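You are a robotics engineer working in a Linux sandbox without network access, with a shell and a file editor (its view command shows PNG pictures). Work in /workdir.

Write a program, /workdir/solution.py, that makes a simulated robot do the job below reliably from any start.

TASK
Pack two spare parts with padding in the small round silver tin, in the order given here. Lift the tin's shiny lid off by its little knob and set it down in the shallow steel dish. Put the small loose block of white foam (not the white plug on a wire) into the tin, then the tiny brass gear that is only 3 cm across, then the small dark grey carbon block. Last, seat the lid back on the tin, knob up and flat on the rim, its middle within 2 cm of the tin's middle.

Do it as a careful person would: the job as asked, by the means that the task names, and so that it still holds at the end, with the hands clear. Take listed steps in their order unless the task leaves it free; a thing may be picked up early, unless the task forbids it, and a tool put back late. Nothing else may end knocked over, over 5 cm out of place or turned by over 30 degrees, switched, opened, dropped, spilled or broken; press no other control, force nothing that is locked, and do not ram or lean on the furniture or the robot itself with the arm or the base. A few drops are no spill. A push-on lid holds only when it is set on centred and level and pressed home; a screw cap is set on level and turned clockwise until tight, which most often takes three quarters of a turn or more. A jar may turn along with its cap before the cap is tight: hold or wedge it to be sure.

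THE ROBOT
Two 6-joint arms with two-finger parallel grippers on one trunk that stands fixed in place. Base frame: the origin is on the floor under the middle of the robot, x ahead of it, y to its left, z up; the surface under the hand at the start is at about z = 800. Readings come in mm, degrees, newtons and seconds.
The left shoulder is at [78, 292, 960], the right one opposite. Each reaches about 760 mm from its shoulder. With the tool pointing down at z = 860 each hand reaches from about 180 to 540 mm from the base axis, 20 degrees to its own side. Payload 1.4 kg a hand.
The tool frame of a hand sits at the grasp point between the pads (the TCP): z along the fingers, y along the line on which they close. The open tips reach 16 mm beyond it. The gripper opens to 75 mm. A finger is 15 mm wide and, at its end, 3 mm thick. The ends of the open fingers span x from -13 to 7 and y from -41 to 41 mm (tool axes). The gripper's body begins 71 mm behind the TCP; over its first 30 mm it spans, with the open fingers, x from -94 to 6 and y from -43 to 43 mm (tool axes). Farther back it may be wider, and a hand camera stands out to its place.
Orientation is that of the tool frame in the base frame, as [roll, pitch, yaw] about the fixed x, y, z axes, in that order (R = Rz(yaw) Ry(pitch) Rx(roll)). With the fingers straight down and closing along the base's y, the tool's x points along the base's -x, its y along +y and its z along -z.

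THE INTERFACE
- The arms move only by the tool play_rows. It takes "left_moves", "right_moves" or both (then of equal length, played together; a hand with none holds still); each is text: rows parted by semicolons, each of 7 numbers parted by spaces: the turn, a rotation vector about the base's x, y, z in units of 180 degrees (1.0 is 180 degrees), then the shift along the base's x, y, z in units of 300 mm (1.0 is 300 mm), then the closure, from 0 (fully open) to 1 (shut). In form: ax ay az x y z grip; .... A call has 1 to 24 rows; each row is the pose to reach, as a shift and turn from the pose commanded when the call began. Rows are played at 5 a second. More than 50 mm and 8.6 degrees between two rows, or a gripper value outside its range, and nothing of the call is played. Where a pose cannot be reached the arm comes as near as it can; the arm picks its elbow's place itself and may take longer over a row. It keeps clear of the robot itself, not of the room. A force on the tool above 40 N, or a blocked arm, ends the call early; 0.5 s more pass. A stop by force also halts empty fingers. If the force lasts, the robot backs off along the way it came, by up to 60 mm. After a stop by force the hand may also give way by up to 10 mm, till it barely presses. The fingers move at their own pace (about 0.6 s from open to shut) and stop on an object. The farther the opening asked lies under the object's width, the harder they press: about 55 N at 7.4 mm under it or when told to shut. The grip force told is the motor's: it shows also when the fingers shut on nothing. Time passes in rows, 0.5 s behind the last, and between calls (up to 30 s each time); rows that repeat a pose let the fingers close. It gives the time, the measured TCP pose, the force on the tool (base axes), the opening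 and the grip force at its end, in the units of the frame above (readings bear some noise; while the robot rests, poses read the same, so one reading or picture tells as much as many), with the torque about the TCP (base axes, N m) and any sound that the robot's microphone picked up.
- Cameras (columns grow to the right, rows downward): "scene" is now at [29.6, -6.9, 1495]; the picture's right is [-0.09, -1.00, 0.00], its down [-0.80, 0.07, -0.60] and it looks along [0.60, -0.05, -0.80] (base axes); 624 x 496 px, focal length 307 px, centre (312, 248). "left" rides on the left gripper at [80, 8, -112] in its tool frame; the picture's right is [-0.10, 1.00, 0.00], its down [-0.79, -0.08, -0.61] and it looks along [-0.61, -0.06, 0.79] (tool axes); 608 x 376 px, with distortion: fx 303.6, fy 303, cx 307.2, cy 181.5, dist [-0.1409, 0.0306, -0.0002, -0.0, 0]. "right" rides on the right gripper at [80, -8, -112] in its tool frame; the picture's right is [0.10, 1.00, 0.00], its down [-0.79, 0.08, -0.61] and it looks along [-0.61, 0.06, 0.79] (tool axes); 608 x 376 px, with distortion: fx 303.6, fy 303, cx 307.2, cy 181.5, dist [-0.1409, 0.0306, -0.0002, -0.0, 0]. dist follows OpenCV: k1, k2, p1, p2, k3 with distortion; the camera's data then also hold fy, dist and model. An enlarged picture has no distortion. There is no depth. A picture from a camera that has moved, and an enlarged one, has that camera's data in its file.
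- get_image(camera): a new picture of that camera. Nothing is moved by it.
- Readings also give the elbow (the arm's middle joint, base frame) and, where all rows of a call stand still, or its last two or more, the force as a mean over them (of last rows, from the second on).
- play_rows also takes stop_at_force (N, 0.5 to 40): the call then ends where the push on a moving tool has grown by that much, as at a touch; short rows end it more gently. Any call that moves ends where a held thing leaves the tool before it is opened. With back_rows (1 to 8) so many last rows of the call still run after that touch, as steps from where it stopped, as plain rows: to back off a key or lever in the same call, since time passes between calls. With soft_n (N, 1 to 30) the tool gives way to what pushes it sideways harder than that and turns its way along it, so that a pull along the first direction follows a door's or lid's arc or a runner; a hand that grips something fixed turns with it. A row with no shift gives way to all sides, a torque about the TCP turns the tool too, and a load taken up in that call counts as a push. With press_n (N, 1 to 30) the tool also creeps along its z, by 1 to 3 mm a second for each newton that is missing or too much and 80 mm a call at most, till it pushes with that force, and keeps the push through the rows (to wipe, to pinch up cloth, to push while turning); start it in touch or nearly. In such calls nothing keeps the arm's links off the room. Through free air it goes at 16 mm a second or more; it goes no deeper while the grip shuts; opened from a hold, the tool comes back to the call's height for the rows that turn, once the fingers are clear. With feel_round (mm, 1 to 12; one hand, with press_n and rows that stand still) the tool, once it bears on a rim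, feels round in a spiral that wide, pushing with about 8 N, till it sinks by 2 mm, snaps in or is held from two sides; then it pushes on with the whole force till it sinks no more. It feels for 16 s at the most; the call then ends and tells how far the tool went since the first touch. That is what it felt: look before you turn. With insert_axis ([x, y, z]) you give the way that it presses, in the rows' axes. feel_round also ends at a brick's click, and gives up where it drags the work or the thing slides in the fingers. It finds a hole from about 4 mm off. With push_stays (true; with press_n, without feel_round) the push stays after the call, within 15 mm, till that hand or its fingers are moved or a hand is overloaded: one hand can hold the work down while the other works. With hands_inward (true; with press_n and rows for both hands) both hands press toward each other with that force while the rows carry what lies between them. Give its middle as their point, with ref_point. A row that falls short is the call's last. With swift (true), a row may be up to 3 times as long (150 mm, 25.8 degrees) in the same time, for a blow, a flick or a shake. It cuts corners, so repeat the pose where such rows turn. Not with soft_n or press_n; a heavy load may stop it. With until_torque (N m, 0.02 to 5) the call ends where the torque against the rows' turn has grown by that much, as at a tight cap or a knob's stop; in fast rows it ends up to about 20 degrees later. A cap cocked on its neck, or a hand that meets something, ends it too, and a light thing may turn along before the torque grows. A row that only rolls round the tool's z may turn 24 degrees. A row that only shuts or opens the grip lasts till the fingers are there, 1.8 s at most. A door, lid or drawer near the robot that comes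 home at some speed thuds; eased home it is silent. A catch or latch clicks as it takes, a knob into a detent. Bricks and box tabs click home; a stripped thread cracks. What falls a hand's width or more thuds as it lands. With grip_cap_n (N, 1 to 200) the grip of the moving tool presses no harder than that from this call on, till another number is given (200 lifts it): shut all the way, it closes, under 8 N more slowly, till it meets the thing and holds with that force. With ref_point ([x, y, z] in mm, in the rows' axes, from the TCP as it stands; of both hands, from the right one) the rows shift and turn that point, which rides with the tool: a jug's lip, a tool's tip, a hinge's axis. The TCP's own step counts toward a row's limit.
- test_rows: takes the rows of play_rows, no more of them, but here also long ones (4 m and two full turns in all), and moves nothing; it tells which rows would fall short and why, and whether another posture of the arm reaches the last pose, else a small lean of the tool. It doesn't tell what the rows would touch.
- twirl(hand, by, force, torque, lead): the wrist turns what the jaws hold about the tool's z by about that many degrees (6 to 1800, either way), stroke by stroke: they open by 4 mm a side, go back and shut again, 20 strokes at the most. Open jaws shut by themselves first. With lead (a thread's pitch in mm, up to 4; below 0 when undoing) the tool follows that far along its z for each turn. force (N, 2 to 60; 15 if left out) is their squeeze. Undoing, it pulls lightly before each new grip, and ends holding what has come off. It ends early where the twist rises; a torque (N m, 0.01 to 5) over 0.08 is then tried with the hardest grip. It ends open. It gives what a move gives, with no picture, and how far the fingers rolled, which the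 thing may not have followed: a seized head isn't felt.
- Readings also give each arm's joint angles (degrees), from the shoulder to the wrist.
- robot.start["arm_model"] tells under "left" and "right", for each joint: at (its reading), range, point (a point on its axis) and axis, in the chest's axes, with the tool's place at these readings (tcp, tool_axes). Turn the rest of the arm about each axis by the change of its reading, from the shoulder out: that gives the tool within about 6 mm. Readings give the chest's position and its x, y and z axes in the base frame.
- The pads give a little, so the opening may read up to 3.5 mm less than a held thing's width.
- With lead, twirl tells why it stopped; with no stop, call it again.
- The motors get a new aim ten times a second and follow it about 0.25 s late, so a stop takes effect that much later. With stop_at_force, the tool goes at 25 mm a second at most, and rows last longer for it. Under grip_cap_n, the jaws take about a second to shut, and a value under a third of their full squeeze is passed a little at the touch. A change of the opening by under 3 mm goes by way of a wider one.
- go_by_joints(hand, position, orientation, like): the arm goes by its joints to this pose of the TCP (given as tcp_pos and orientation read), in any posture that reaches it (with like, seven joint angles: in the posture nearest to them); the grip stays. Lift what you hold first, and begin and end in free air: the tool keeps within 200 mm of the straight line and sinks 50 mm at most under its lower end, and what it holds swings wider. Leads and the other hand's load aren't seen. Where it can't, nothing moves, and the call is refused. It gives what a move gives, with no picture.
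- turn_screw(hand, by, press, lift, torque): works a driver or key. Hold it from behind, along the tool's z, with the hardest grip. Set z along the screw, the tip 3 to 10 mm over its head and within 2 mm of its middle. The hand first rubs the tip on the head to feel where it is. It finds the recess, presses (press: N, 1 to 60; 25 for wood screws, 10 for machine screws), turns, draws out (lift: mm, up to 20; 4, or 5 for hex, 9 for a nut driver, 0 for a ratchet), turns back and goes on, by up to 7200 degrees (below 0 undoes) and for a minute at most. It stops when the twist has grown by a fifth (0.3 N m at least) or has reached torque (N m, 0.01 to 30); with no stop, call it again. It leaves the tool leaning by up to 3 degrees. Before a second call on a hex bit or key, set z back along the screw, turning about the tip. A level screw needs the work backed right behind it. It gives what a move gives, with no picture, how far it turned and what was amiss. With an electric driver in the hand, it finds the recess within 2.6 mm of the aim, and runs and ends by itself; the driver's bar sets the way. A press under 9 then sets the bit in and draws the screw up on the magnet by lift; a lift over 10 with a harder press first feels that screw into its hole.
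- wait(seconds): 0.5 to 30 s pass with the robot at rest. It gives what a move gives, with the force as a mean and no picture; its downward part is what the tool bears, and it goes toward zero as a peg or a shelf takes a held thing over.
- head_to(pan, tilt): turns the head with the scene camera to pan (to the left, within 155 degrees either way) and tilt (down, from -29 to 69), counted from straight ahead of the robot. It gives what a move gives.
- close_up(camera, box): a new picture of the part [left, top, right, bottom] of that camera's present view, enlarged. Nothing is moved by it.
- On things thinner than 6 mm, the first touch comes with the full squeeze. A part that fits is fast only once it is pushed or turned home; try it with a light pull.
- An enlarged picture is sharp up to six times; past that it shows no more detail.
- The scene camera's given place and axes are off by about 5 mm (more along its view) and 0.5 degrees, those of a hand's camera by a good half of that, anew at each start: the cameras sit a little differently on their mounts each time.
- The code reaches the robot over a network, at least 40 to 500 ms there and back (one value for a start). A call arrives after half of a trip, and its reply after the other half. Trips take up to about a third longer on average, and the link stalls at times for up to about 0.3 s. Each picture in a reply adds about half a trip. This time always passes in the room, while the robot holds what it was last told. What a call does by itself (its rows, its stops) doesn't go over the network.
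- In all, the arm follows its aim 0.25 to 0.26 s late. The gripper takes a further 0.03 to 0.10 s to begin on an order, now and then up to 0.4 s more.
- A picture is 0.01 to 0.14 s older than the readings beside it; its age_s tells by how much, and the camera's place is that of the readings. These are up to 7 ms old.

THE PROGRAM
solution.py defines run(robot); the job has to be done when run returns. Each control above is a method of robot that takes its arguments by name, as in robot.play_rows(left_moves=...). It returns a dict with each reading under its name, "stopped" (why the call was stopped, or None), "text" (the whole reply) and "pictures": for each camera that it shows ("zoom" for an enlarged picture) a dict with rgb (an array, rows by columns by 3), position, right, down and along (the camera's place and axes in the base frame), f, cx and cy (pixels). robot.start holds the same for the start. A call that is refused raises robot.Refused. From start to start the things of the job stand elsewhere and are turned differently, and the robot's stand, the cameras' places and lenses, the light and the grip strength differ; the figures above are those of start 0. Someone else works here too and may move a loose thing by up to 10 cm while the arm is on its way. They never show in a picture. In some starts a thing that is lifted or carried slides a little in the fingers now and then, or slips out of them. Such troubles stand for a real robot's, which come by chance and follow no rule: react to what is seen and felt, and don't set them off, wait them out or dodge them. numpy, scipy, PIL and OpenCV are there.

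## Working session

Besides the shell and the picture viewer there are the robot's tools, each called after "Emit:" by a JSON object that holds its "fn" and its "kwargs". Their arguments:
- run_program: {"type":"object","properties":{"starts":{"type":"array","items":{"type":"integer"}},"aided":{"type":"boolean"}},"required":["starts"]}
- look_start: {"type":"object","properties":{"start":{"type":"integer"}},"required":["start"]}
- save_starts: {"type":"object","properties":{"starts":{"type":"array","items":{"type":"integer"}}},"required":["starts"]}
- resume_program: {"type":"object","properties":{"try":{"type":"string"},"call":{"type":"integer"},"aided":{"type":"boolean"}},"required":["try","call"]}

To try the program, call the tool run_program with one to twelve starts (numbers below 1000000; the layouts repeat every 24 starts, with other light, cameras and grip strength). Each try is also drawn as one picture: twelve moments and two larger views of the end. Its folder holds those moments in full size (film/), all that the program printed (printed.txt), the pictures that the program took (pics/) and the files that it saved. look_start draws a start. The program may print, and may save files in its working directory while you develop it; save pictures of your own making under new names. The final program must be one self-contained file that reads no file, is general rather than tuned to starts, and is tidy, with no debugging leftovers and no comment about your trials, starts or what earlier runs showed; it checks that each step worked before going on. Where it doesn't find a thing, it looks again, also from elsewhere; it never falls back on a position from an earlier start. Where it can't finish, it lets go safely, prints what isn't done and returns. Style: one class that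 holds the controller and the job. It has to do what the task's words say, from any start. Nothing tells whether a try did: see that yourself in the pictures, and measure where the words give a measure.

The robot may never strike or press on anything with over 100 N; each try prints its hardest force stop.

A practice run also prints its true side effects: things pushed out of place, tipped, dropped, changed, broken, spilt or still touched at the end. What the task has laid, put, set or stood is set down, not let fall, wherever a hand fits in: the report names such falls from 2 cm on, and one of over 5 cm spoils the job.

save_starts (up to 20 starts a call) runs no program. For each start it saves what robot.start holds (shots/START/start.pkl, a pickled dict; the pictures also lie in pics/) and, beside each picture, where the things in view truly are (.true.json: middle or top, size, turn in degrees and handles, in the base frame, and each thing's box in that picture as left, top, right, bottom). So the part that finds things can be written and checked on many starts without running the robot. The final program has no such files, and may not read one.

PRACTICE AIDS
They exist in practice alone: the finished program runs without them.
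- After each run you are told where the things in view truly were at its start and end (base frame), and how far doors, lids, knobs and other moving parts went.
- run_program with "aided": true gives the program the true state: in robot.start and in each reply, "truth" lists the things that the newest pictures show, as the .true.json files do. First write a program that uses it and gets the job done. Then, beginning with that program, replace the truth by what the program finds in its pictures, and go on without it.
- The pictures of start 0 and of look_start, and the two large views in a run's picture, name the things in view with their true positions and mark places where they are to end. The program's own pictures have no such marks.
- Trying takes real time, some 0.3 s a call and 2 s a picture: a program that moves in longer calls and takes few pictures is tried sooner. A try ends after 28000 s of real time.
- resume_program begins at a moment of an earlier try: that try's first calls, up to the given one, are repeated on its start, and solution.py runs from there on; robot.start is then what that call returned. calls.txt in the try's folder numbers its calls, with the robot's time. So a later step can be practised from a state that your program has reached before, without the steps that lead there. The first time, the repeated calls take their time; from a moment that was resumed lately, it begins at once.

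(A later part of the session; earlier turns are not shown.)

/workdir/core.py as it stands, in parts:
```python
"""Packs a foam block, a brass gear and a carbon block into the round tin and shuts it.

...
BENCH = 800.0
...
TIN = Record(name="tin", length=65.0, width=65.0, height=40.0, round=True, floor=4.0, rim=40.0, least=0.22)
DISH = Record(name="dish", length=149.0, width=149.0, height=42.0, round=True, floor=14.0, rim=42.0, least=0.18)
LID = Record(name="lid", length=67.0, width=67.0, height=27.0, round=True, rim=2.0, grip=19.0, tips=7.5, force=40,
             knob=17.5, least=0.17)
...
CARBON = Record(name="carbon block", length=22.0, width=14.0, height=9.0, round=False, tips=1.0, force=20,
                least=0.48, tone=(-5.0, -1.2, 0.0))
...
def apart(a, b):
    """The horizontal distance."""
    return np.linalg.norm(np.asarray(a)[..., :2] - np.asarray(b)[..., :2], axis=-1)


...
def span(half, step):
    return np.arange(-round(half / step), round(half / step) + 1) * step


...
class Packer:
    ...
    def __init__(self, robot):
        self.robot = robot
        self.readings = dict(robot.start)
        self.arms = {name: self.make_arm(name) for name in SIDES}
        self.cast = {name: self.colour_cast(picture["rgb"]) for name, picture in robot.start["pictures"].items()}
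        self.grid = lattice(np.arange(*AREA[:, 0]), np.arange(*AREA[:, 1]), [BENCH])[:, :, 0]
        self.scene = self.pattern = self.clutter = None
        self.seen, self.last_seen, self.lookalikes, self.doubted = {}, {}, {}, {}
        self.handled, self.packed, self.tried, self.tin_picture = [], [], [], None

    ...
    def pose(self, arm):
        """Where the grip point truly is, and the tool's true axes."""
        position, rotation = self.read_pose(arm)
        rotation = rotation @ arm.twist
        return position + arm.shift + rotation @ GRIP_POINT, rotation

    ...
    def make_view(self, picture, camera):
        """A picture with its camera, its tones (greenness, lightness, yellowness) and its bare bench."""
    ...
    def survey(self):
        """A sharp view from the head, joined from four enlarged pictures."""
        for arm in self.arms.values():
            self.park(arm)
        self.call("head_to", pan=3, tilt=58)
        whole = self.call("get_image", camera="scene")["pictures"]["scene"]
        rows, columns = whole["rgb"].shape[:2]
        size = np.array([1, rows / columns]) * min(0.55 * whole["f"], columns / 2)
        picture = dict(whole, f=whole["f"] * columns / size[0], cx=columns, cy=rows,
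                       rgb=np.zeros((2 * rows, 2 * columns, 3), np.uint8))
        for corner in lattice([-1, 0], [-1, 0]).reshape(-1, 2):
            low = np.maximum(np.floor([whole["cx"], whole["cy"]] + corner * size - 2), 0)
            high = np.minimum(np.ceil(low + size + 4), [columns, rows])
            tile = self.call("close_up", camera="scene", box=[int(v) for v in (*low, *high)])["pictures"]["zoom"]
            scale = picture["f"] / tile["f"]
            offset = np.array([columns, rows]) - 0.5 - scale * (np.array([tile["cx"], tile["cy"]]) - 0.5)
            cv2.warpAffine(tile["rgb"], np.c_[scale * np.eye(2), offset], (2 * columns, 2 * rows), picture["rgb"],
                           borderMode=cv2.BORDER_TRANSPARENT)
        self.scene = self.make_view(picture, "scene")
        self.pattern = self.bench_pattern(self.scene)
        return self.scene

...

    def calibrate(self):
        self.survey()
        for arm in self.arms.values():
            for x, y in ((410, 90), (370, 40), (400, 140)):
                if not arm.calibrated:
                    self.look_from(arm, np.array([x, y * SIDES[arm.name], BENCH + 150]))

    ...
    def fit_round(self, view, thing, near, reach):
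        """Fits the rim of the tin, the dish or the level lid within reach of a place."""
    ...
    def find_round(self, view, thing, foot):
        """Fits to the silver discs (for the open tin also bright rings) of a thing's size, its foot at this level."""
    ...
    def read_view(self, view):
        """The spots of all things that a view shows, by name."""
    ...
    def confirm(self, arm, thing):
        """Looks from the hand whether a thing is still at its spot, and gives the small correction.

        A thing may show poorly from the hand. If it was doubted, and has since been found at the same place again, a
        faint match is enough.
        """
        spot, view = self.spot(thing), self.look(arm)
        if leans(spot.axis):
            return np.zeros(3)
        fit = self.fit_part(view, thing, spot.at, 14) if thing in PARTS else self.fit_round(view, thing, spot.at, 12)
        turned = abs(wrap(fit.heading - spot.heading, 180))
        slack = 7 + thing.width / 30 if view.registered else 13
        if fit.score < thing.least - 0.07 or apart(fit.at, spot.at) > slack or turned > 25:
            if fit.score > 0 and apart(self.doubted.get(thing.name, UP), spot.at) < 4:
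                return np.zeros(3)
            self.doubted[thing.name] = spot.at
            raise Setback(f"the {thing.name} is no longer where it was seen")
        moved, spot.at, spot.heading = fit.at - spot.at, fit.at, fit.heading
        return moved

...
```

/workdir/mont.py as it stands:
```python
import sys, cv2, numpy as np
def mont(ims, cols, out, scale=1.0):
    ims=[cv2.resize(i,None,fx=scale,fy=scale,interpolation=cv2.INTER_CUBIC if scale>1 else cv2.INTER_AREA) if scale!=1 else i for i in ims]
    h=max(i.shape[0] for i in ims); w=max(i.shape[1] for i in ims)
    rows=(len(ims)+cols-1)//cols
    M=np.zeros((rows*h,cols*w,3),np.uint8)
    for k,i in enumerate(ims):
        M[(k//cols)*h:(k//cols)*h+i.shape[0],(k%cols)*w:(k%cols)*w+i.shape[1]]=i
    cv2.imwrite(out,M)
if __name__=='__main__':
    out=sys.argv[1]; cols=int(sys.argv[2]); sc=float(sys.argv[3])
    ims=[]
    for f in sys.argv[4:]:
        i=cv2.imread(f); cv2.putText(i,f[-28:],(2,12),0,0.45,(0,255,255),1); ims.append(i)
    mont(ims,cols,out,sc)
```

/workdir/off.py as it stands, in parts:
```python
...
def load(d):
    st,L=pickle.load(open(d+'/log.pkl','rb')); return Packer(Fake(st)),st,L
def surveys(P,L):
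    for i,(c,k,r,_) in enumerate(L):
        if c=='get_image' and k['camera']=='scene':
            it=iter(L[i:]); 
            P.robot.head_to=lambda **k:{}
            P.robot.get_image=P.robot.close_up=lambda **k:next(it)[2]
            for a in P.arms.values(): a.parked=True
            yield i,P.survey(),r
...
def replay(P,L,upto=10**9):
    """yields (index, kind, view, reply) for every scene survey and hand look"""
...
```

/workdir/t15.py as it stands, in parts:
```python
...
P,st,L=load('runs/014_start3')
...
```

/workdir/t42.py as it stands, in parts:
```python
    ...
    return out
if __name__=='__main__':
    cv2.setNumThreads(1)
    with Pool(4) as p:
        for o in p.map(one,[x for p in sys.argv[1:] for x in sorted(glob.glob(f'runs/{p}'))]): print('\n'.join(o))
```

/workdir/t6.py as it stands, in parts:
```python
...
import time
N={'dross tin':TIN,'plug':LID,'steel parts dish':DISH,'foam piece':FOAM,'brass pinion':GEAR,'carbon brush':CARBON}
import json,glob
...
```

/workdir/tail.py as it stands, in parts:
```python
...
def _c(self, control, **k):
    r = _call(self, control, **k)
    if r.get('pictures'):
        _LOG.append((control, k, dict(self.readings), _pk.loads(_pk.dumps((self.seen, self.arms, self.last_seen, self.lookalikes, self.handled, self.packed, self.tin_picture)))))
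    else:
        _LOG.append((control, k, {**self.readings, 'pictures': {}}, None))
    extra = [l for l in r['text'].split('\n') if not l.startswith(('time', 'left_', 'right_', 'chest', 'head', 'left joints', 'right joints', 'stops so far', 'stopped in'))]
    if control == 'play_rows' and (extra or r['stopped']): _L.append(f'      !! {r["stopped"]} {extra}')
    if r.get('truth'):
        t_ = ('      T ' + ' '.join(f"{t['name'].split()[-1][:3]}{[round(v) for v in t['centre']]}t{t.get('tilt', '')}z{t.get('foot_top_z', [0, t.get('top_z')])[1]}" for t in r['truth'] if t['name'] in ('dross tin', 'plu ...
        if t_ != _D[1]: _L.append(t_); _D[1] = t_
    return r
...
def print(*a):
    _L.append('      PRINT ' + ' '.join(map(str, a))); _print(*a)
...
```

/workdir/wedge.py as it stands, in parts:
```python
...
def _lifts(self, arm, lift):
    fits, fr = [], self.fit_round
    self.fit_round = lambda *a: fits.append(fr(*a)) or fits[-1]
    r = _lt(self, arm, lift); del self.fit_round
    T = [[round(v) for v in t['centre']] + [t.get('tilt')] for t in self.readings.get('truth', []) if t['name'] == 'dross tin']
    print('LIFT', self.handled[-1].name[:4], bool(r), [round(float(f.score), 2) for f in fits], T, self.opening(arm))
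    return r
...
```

View /workdir/v/b.png

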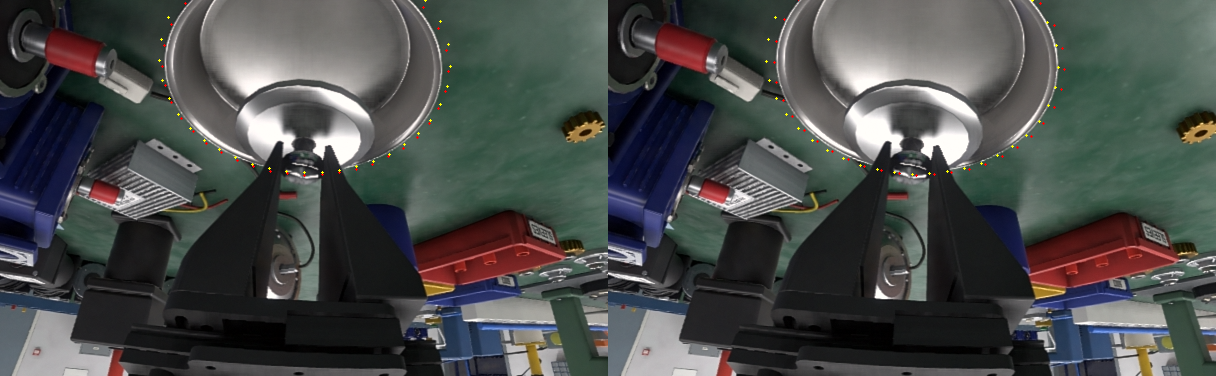

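```bash
cd /workdir && ls shots | tr '\n' ' '; ls shots/0 shots/0/pics; cat > t45.py <<'EOF'
from off import *
import glob,json,os
from multiprocessing import Pool
def truth(n):
    for m in range(n%24,200,24):
        T={}
        for f in glob.glob(f'shots/{m}/**/*.true.json',recursive=True):
            j=json.load(open(f)); j=j['things'] if isinstance(j,dict) and 'things' in j else j
            for t in j: T[t['name']]=np.array(t['centre'])
        if T: return T
def one(d):
    try: P,st,L=load(d)
    except Exception: return None
    n=int(d.split('start')[1]); i,v,r=next(surveys(P,L))
    S=P.read_view(v); T=truth(n)
    names={'dish':'steel parts dish','tin':'dross tin','foam block':'foam piece','brass gear':'brass pinion','carbon block':'carbon brush'}
    k=[a for a in names if a in S and names[a] in T]
    A=np.array([S[a].at[:2] for a in k]); B=np.array([T[names[a]][:2] for a in k])
    a=(A-A.mean(0))@[1,1j]; b=(B-B.mean(0))@[1,1j]; s=abs((a*b.conj()).sum()/(abs(b)**2).sum())
    if 'dish' not in S: return f'{n} no dish {s:.3f}'
    sc=np.arange(0.92,1.081,0.005); q=[P.fit_round(v,Record(**{**vars(DISH),'width':149*x}),S['dish'].at,5).score for x in sc]
    z=[P.arms[kind].shift[2] for i,kind,v2,r in replay(P,L,45) if kind!='scene']
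    return (s,n,sc[np.argmax(q)],max(q),S['dish'].score,S['lid'].score if 'lid' in S else -1,np.mean(z))
if __name__=='__main__':
    cv2.setNumThreads(1)
    with Pool(4) as p: R=[x for x in p.map(one,[x for p in sys.argv[1:] for x in sorted(glob.glob(f'runs/{p}'))]) if x]
    for x in R:
        if isinstance(x,str): print(x)
    for x in sorted(x for x in R if not isinstance(x,str)): print('%.3f %d fit %.3f best %.2f nominal %.2f lid %.2f dz %.1f'%x)
EOF
python3 t45.py '025_*' '034_*' '022_*' 2>&1 | tail -40
```

```text
0 1 10 11 12 13 14 15 16 17 18 19 2 20 21 22 23 24 25 26 27 28 29 3 30 31 32 33 34 35 36 37 38 39 4 5 6 7 8 9 shots/0:
pics
start.pkl

shots/0/pics:
000_left.json
000_left.png
000_left.true.json
000_right.json
000_right.png
000_right.true.json
000_scene.json
000_scene.png
000_scene.true.json
0.958 156 fit 0.980 best 0.57 nominal 0.22 lid 0.30 dz -6.4
0.976 153 fit 1.005 best 0.58 nominal 0.58 lid 0.46 dz 0.9
0.978 154 fit 0.995 best 0.54 nominal 0.44 lid 0.42 dz -2.9
0.979 122 fit 1.010 best 0.54 nominal 0.37 lid 0.40 dz -4.5
0.982 121 fit 1.010 best 0.51 nominal 0.41 lid 0.48 dz 2.5
0.983 108 fit 1.010 best 0.52 nominal 0.39 lid 0.44 dz -1.7
0.985 114 fit 1.005 best 0.53 nominal 0.48 lid 0.41 dz -11.9
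0.985 126 fit 1.020 best 0.55 nominal 0.43 lid 0.42 dz 0.9
0.986 119 fit 1.000 best 0.55 nominal 0.55 lid 0.40 dz -0.5
0.989 127 fit 1.020 best 0.58 nominal 0.40 lid 0.32 dz -2.4
0.989 160 fit 0.995 best 0.54 nominal 0.47 lid 0.41 dz -3.5
0.990 124 fit 1.010 best 0.57 nominal 0.42 lid 0.43 dz -1.4
0.991 125 fit 1.015 best 0.48 nominal 0.35 lid 0.46 dz -2.5
0.991 162 fit 1.015 best 0.49 nominal 0.33 lid 0.39 dz -10.8
0.993 159 fit 1.005 best 0.53 nominal 0.52 lid 0.44 dz -1.3
0.995 123 fit 1.005 best 0.54 nominal 0.46 lid 0.40 dz -9.0
0.996 113 fit 1.005 best 0.53 nominal 0.48 lid 0.41 dz -10.0
0.997 115 fit 1.005 best 0.55 nominal 0.50 lid 0.41 dz -5.5
0.998 157 fit 1.000 best 0.61 nominal 0.61 lid 0.43 dz -3.9
0.999 111 fit 1.020 best 0.50 nominal 0.40 lid 0.38 dz 0.5
1.002 152 fit 1.025 best 0.55 nominal 0.46 lid 0.41 dz -0.6
1.004 155 fit 1.005 best 0.58 nominal 0.48 lid 0.44 dz -1.1
1.005 161 fit 1.025 best 0.50 nominal 0.40 lid 0.33 dz -7.7
1.007 163 fit 1.010 best 0.56 nominal 0.42 lid 0.42 dz -4.5
1.007 117 fit 1.025 best 0.54 nominal 0.44 lid 0.37 dz -1.1
1.009 120 fit 1.020 best 0.52 nominal 0.45 lid 0.40 dz 3.2
1.010 118 fit 1.005 best 0.57 nominal 0.47 lid 0.41 dz 1.6
1.010 110 fit 1.015 best 0.55 nominal 0.36 lid 0.38 dz -4.7
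1.011 109 fit 1.015 best 0.57 nominal 0.37 lid 0.39 dz -1.9
1.013 158 fit 1.015 best 0.52 nominal 0.42 lid 0.35 dz -5.0
1.016 112 fit 1.030 best 0.50 nominal 0.33 lid 0.27 dz 3.3
1.017 116 fit 1.035 best 0.54 nominal 0.38 lid 0.28 dz 3.9
```

```bash
cd /workdir && cat > t46.py <<'EOF'
from t45 import *
import time
names={'dish':'steel parts dish','tin':'dross tin','foam block':'foam piece','brass gear':'brass pinion','carbon block':'carbon brush'}
def one(d):
    try: P,st,L=load(d)
    except Exception as e: return None
    n=int(d.split('start')[1]); i,v,r=next(surveys(P,L)); T=truth(n)
    mv=lambda o:Record(**{**vars(v),'place':v.place+o*v.axes[:,2]})
    D=Record(**{**vars(DISH),'width':150.5}); t=time.process_time()
    O=span(32,4); q=[max((f.score for f in P.find_round(mv(o),D,BENCH)),default=0) for o in O]; t=time.process_time()-t
    best=O[np.argmax(q-(O/70)**2)]; out=[]
    for k_ in (0,.5,.75,1):
        P.lookalikes={}; w=mv(best*k_); P.scene=w; S=P.read_view(w)
        k=[a for a in names if a in S and names[a] in T]
        A=np.array([S[a].at[:2] for a in k]); B=np.array([T[names[a]][:2] for a in k])
        a=(A-A.mean(0))@[1,1j]; b=(B-B.mean(0))@[1,1j]
        out.append((abs((a*b.conj()).sum()/(abs(b)**2).sum()),np.linalg.norm(A-B,axis=1).mean(),S['dish'].score,S['lid'].score,len(k)))
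    return n,best,np.array(q),np.array(out),t
if __name__=='__main__':
    cv2.setNumThreads(1)
    with Pool(4) as p: R=[x for x in p.map(one,[x for p in sys.argv[1:] for x in sorted(glob.glob(f'runs/{p}'))]) if x]
    A=np.array([x[3] for x in R]); np.set_printoptions(precision=3)
    print(len(R),'cpu',np.mean([x[4] for x in R]),'offsets',sorted(int(x[1]) for x in R))
    print('scale mean',A[:,:,0].mean(0),'sd',A[:,:,0].std(0),'min',A[:,:,0].min(0),'max',A[:,:,0].max(0))
    print('miss mean',A[:,:,1].mean(0),'max',A[:,:,1].max(0))
    print('dish mean',A[:,:,2].mean(0),'min',A[:,:,2].min(0)); print('lid mean',A[:,:,3].mean(0),'min',A[:,:,3].min(0),'found',A[:,:,4].min(0))
    for x in R[:3]+[x for x in R if x[0]==156]: print(x[0],x[2].round(2))
EOF
python3 t46.py '025_*' '034_*' '022_*' 2>&1 | tail -20
```

```text
32 cpu 4.618911895906249 offsets [-24, -12, -12, -8, -4, -4, -4, -4, -4, -4, -4, -4, -4, 0, 0, 0, 0, 0, 4, 4, 4, 4, 4, 4, 8, 8, 8, 8, 8, 8, 12, 16]
scale mean [0.995 0.995 0.995 0.996] sd [0.013 0.011 0.011 0.01 ] min [0.958 0.973 0.978 0.977] max [1.017 1.015 1.014 1.015]
miss mean [7.946 7.906 7.865 7.924] max [15.983 15.983 15.983 15.983]
dish mean [0.431 0.42  0.404 0.388] min [0.219 0.343 0.343 0.345]
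lid mean [0.396 0.408 0.412 0.414] min [0.266 0.299 0.313 0.32 ] found [5. 5. 5. 5.]
116 [0.16 0.18 0.19 0.29 0.36 0.4  0.39 0.33 0.44 0.49 0.44 0.41 0.49 0.54 0.45 0.34 0.25]
117 [0.28 0.35 0.38 0.39 0.34 0.37 0.44 0.45 0.38 0.42 0.53 0.52 0.38 0.28 0.21 0.15 0.  ]
118 [ 0.3   0.29  0.31  0.36  0.33  0.39  0.46  0.57  0.56  0.44  0.29  0.25  0.15 -0.01 -0.11 -0.15 -0.19]
156 [ 0.39  0.52  0.57  0.51  0.37  0.28  0.23  0.14  0.01 -0.1  -0.15 -0.19 -0.23 -0.26 -0.29 -0.32 -0.34]
```

```bash
cd /workdir && python3 - <<'EOF'
s=open('core.py').read()
def rep(a,b):
    global s
    assert s.count(a)==1,a
    s=s.replace(a,b)
rep('DISH = Record(name="dish", length=149.0, width=149.0,','DISH = Record(name="dish", length=150.5, width=150.5,')
rep('''        self.scene = self.pattern = self.clutter = None
''','''        self.scene = self.pattern = self.clutter = None
        self.head_shift = np.zeros(3)
''')
rep('''        self.scene = self.make_view(picture, "scene")
''','''        self.scene = self.make_view(picture, "scene")
        self.scene.place += self.head_shift
''')
rep('''    def calibrate(self):
        self.survey()
''','''    def gauge_head(self, view):
        """How far the head camera sits from its given place along its view, told by the dish's known size."""
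        def rating(shift):
            fits = self.find_round(Record(**{**vars(view), "place": view.place + shift}), DISH, BENCH)
            return max((fit.score for fit in fits), default=0) - shift @ shift / 70 ** 2

        return max(span(32, 4)[:, None] * view.axes[:, 2], key=rating)

    def calibrate(self):
        self.head_shift = self.gauge_head(self.survey())
        self.survey()
''')
rep("if fit.score > 0 and apart(self.doubted","if fit.score > -0.1 and apart(self.doubted")
open('core.py','w').write(s)
EOF
cat > t47.py <<'EOF'
from t45 import *
def one(a):
    d,cal=a
    try: P,st,L=load(d)
    except Exception as e: return None
    n=int(d.split('start')[1])
    if cal: i,v,r=next(surveys(P,L)); P.head_shift=P.gauge_head(v)
    o={k:[] for k in ('Hdish','Htin','Hlid','hdish','hdish149','htin','hlid','unreg','Hfoam block','Hbrass gear','Hcarbon block','dz')}
    S=None
    for i,kind,v,r in replay(P,L):
        if kind=='scene':
            P.lookalikes={}; S=P.read_view(v)
            for k,s in S.items():
                if hasattr(s,'score'): o['H'+k].append(s.score)
        else:
            arm=P.arms[kind]; o['unreg'].append(not v.registered)
            if arm.load and arm.load.thing is LID and CARBON not in P.packed and 'dish' in S:
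                o['hdish'].append(P.fit_round(v,DISH,S['dish'].at,12).score)
                o['hdish149'].append(P.fit_round(v,Record(**{**vars(DISH),'width':149}),S['dish'].at,12).score)
            elif arm.load and 'tin' in S: o['htin'].append(P.fit_round(v,TIN,S['tin'].at,12).score)
            elif 'lid' in S and apart(P.pose(arm)[0],S['lid'].at)<25 and (not P.packed or CARBON in P.packed) and P.pose(arm)[0][2]<930: o['hlid'].append(P.fit_round(v,LID,S['lid'].at,12).score)
    return o
if __name__=='__main__':
    cv2.setNumThreads(1)
    D=[x for p in sys.argv[1:] for x in sorted(glob.glob(f'runs/{p}'))]
    for cal in (0,1):
        with Pool(4) as p: R=[x for x in p.map(one,[(d,cal) for d in D]) if x]
        print('cal',cal)
        for k in R[0]:
            a=np.sort(np.concatenate([x[k] for x in R]).astype(float))
            if len(a): print('  ',k,len(a),'mean %.2f'%a.mean(),a[:5])
EOF
timeout 570 python3 t47.py '034_*' 2>&1 | tail -30
```

```text
cal 0
   Hdish 79 mean 0.40 [0.23 0.24 0.24 0.24 0.24]
   Htin 63 mean 0.63 [0.36 0.37 0.37 0.37 0.37]
   Hlid 82 mean 0.34 [0.24 0.24 0.24 0.24 0.26]
   hdish 11 mean 0.18 [0.11 0.12 0.12 0.14 0.15]
   hdish149 11 mean 0.22 [0.14 0.19 0.19 0.19 0.19]
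   htin 51 mean 0.39 [-0.48  0.15  0.15  0.19  0.24]
   hlid 47 mean 0.23 [0.14 0.15 0.16 0.17 0.17]
   unreg 245 mean 0.00 [0. 0. 0. 0. 0.]
   Hfoam block 37 mean 0.83 [0.78 0.78 0.79 0.79 0.79]
   Hbrass gear 51 mean 0.83 [0.79 0.8  0.8  0.8  0.81]
   Hcarbon block 63 mean 0.65 [0.59 0.59 0.59 0.6  0.61]
```

```bash
cd /workdir && diff core_v9.py core.py; wc -l core.py; cat t47.py
```

```text
33c33
< DISH = Record(name="dish", length=149.0, width=149.0, height=42.0, round=True, floor=14.0, rim=42.0, least=0.18)
---
> DISH = Record(name="dish", length=150.5, width=150.5, height=42.0, round=True, floor=14.0, rim=42.0, least=0.18)
240a241
>         self.head_shift = np.zeros(3)
475a477
>         self.scene.place += self.head_shift
556a559,566
>     def gauge_head(self, view):
>         """How far the head camera sits from its given place along its view, told by the dish's known size."""
>         def rating(shift):
>             fits = self.find_round(Record(**{**vars(view), "place": view.place + shift}), DISH, BENCH)
>             return max((fit.score for fit in fits), default=0) - shift @ shift / 70 ** 2
> 
>         return max(span(32, 4)[:, None] * view.axes[:, 2], key=rating)
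> 
557a568
>         self.head_shift = self.gauge_head(self.survey())
966c977
<             if fit.score > 0 and apart(self.doubted.get(thing.name, UP), spot.at) < 4:
---
>             if fit.score > -0.1 and apart(self.doubted.get(thing.name, UP), spot.at) < 4:
1111 core.py
from t45 import *
def one(a):
    d,cal=a
    try: P,st,L=load(d)
    except Exception as e: return None
    n=int(d.split('start')[1])
    if cal: i,v,r=next(surveys(P,L)); P.head_shift=P.gauge_head(v)
    o={k:[] for k in ('Hdish','Htin','Hlid','hdish','hdish149','htin','hlid','unreg','Hfoam block','Hbrass gear','Hcarbon block','dz')}
    S=None
    for i,kind,v,r in replay(P,L):
        if kind=='scene':
            P.lookalikes={}; S=P.read_view(v)
            for k,s in S.items():
                if hasattr(s,'score'): o['H'+k].append(s.score)
        else:
            arm=P.arms[kind]; o['unreg'].append(not v.registered)
            if arm.load and arm.load.thing is LID and CARBON not in P.packed and 'dish' in S:
                o['hdish'].append(P.fit_round(v,DISH,S['dish'].at,12).score)
                o['hdish149'].append(P.fit_round(v,Record(**{**vars(DISH),'width':149}),S['dish'].at,12).score)
            elif arm.load and 'tin' in S: o['htin'].append(P.fit_round(v,TIN,S['tin'].at,12).score)
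            elif 'lid' in S and apart(P.pose(arm)[0],S['lid'].at)<25 and (not P.packed or CARBON in P.packed) and P.pose(arm)[0][2]<930: o['hlid'].append(P.fit_round(v,LID,S['lid'].at,12).score)
    return o
if __name__=='__main__':
    cv2.setNumThreads(1)
    D=[x for p in sys.argv[1:] for x in sorted(glob.glob(f'runs/{p}'))]
    for cal in (0,1):
        with Pool(4) as p: R=[x for x in p.map(one,[(d,cal) for d in D]) if x]
        print('cal',cal)
        for k in R[0]:
            a=np.sort(np.concatenate([x[k] for x in R]).astype(float))
            if len(a): print('  ',k,len(a),'mean %.2f'%a.mean(),a[:5])
```

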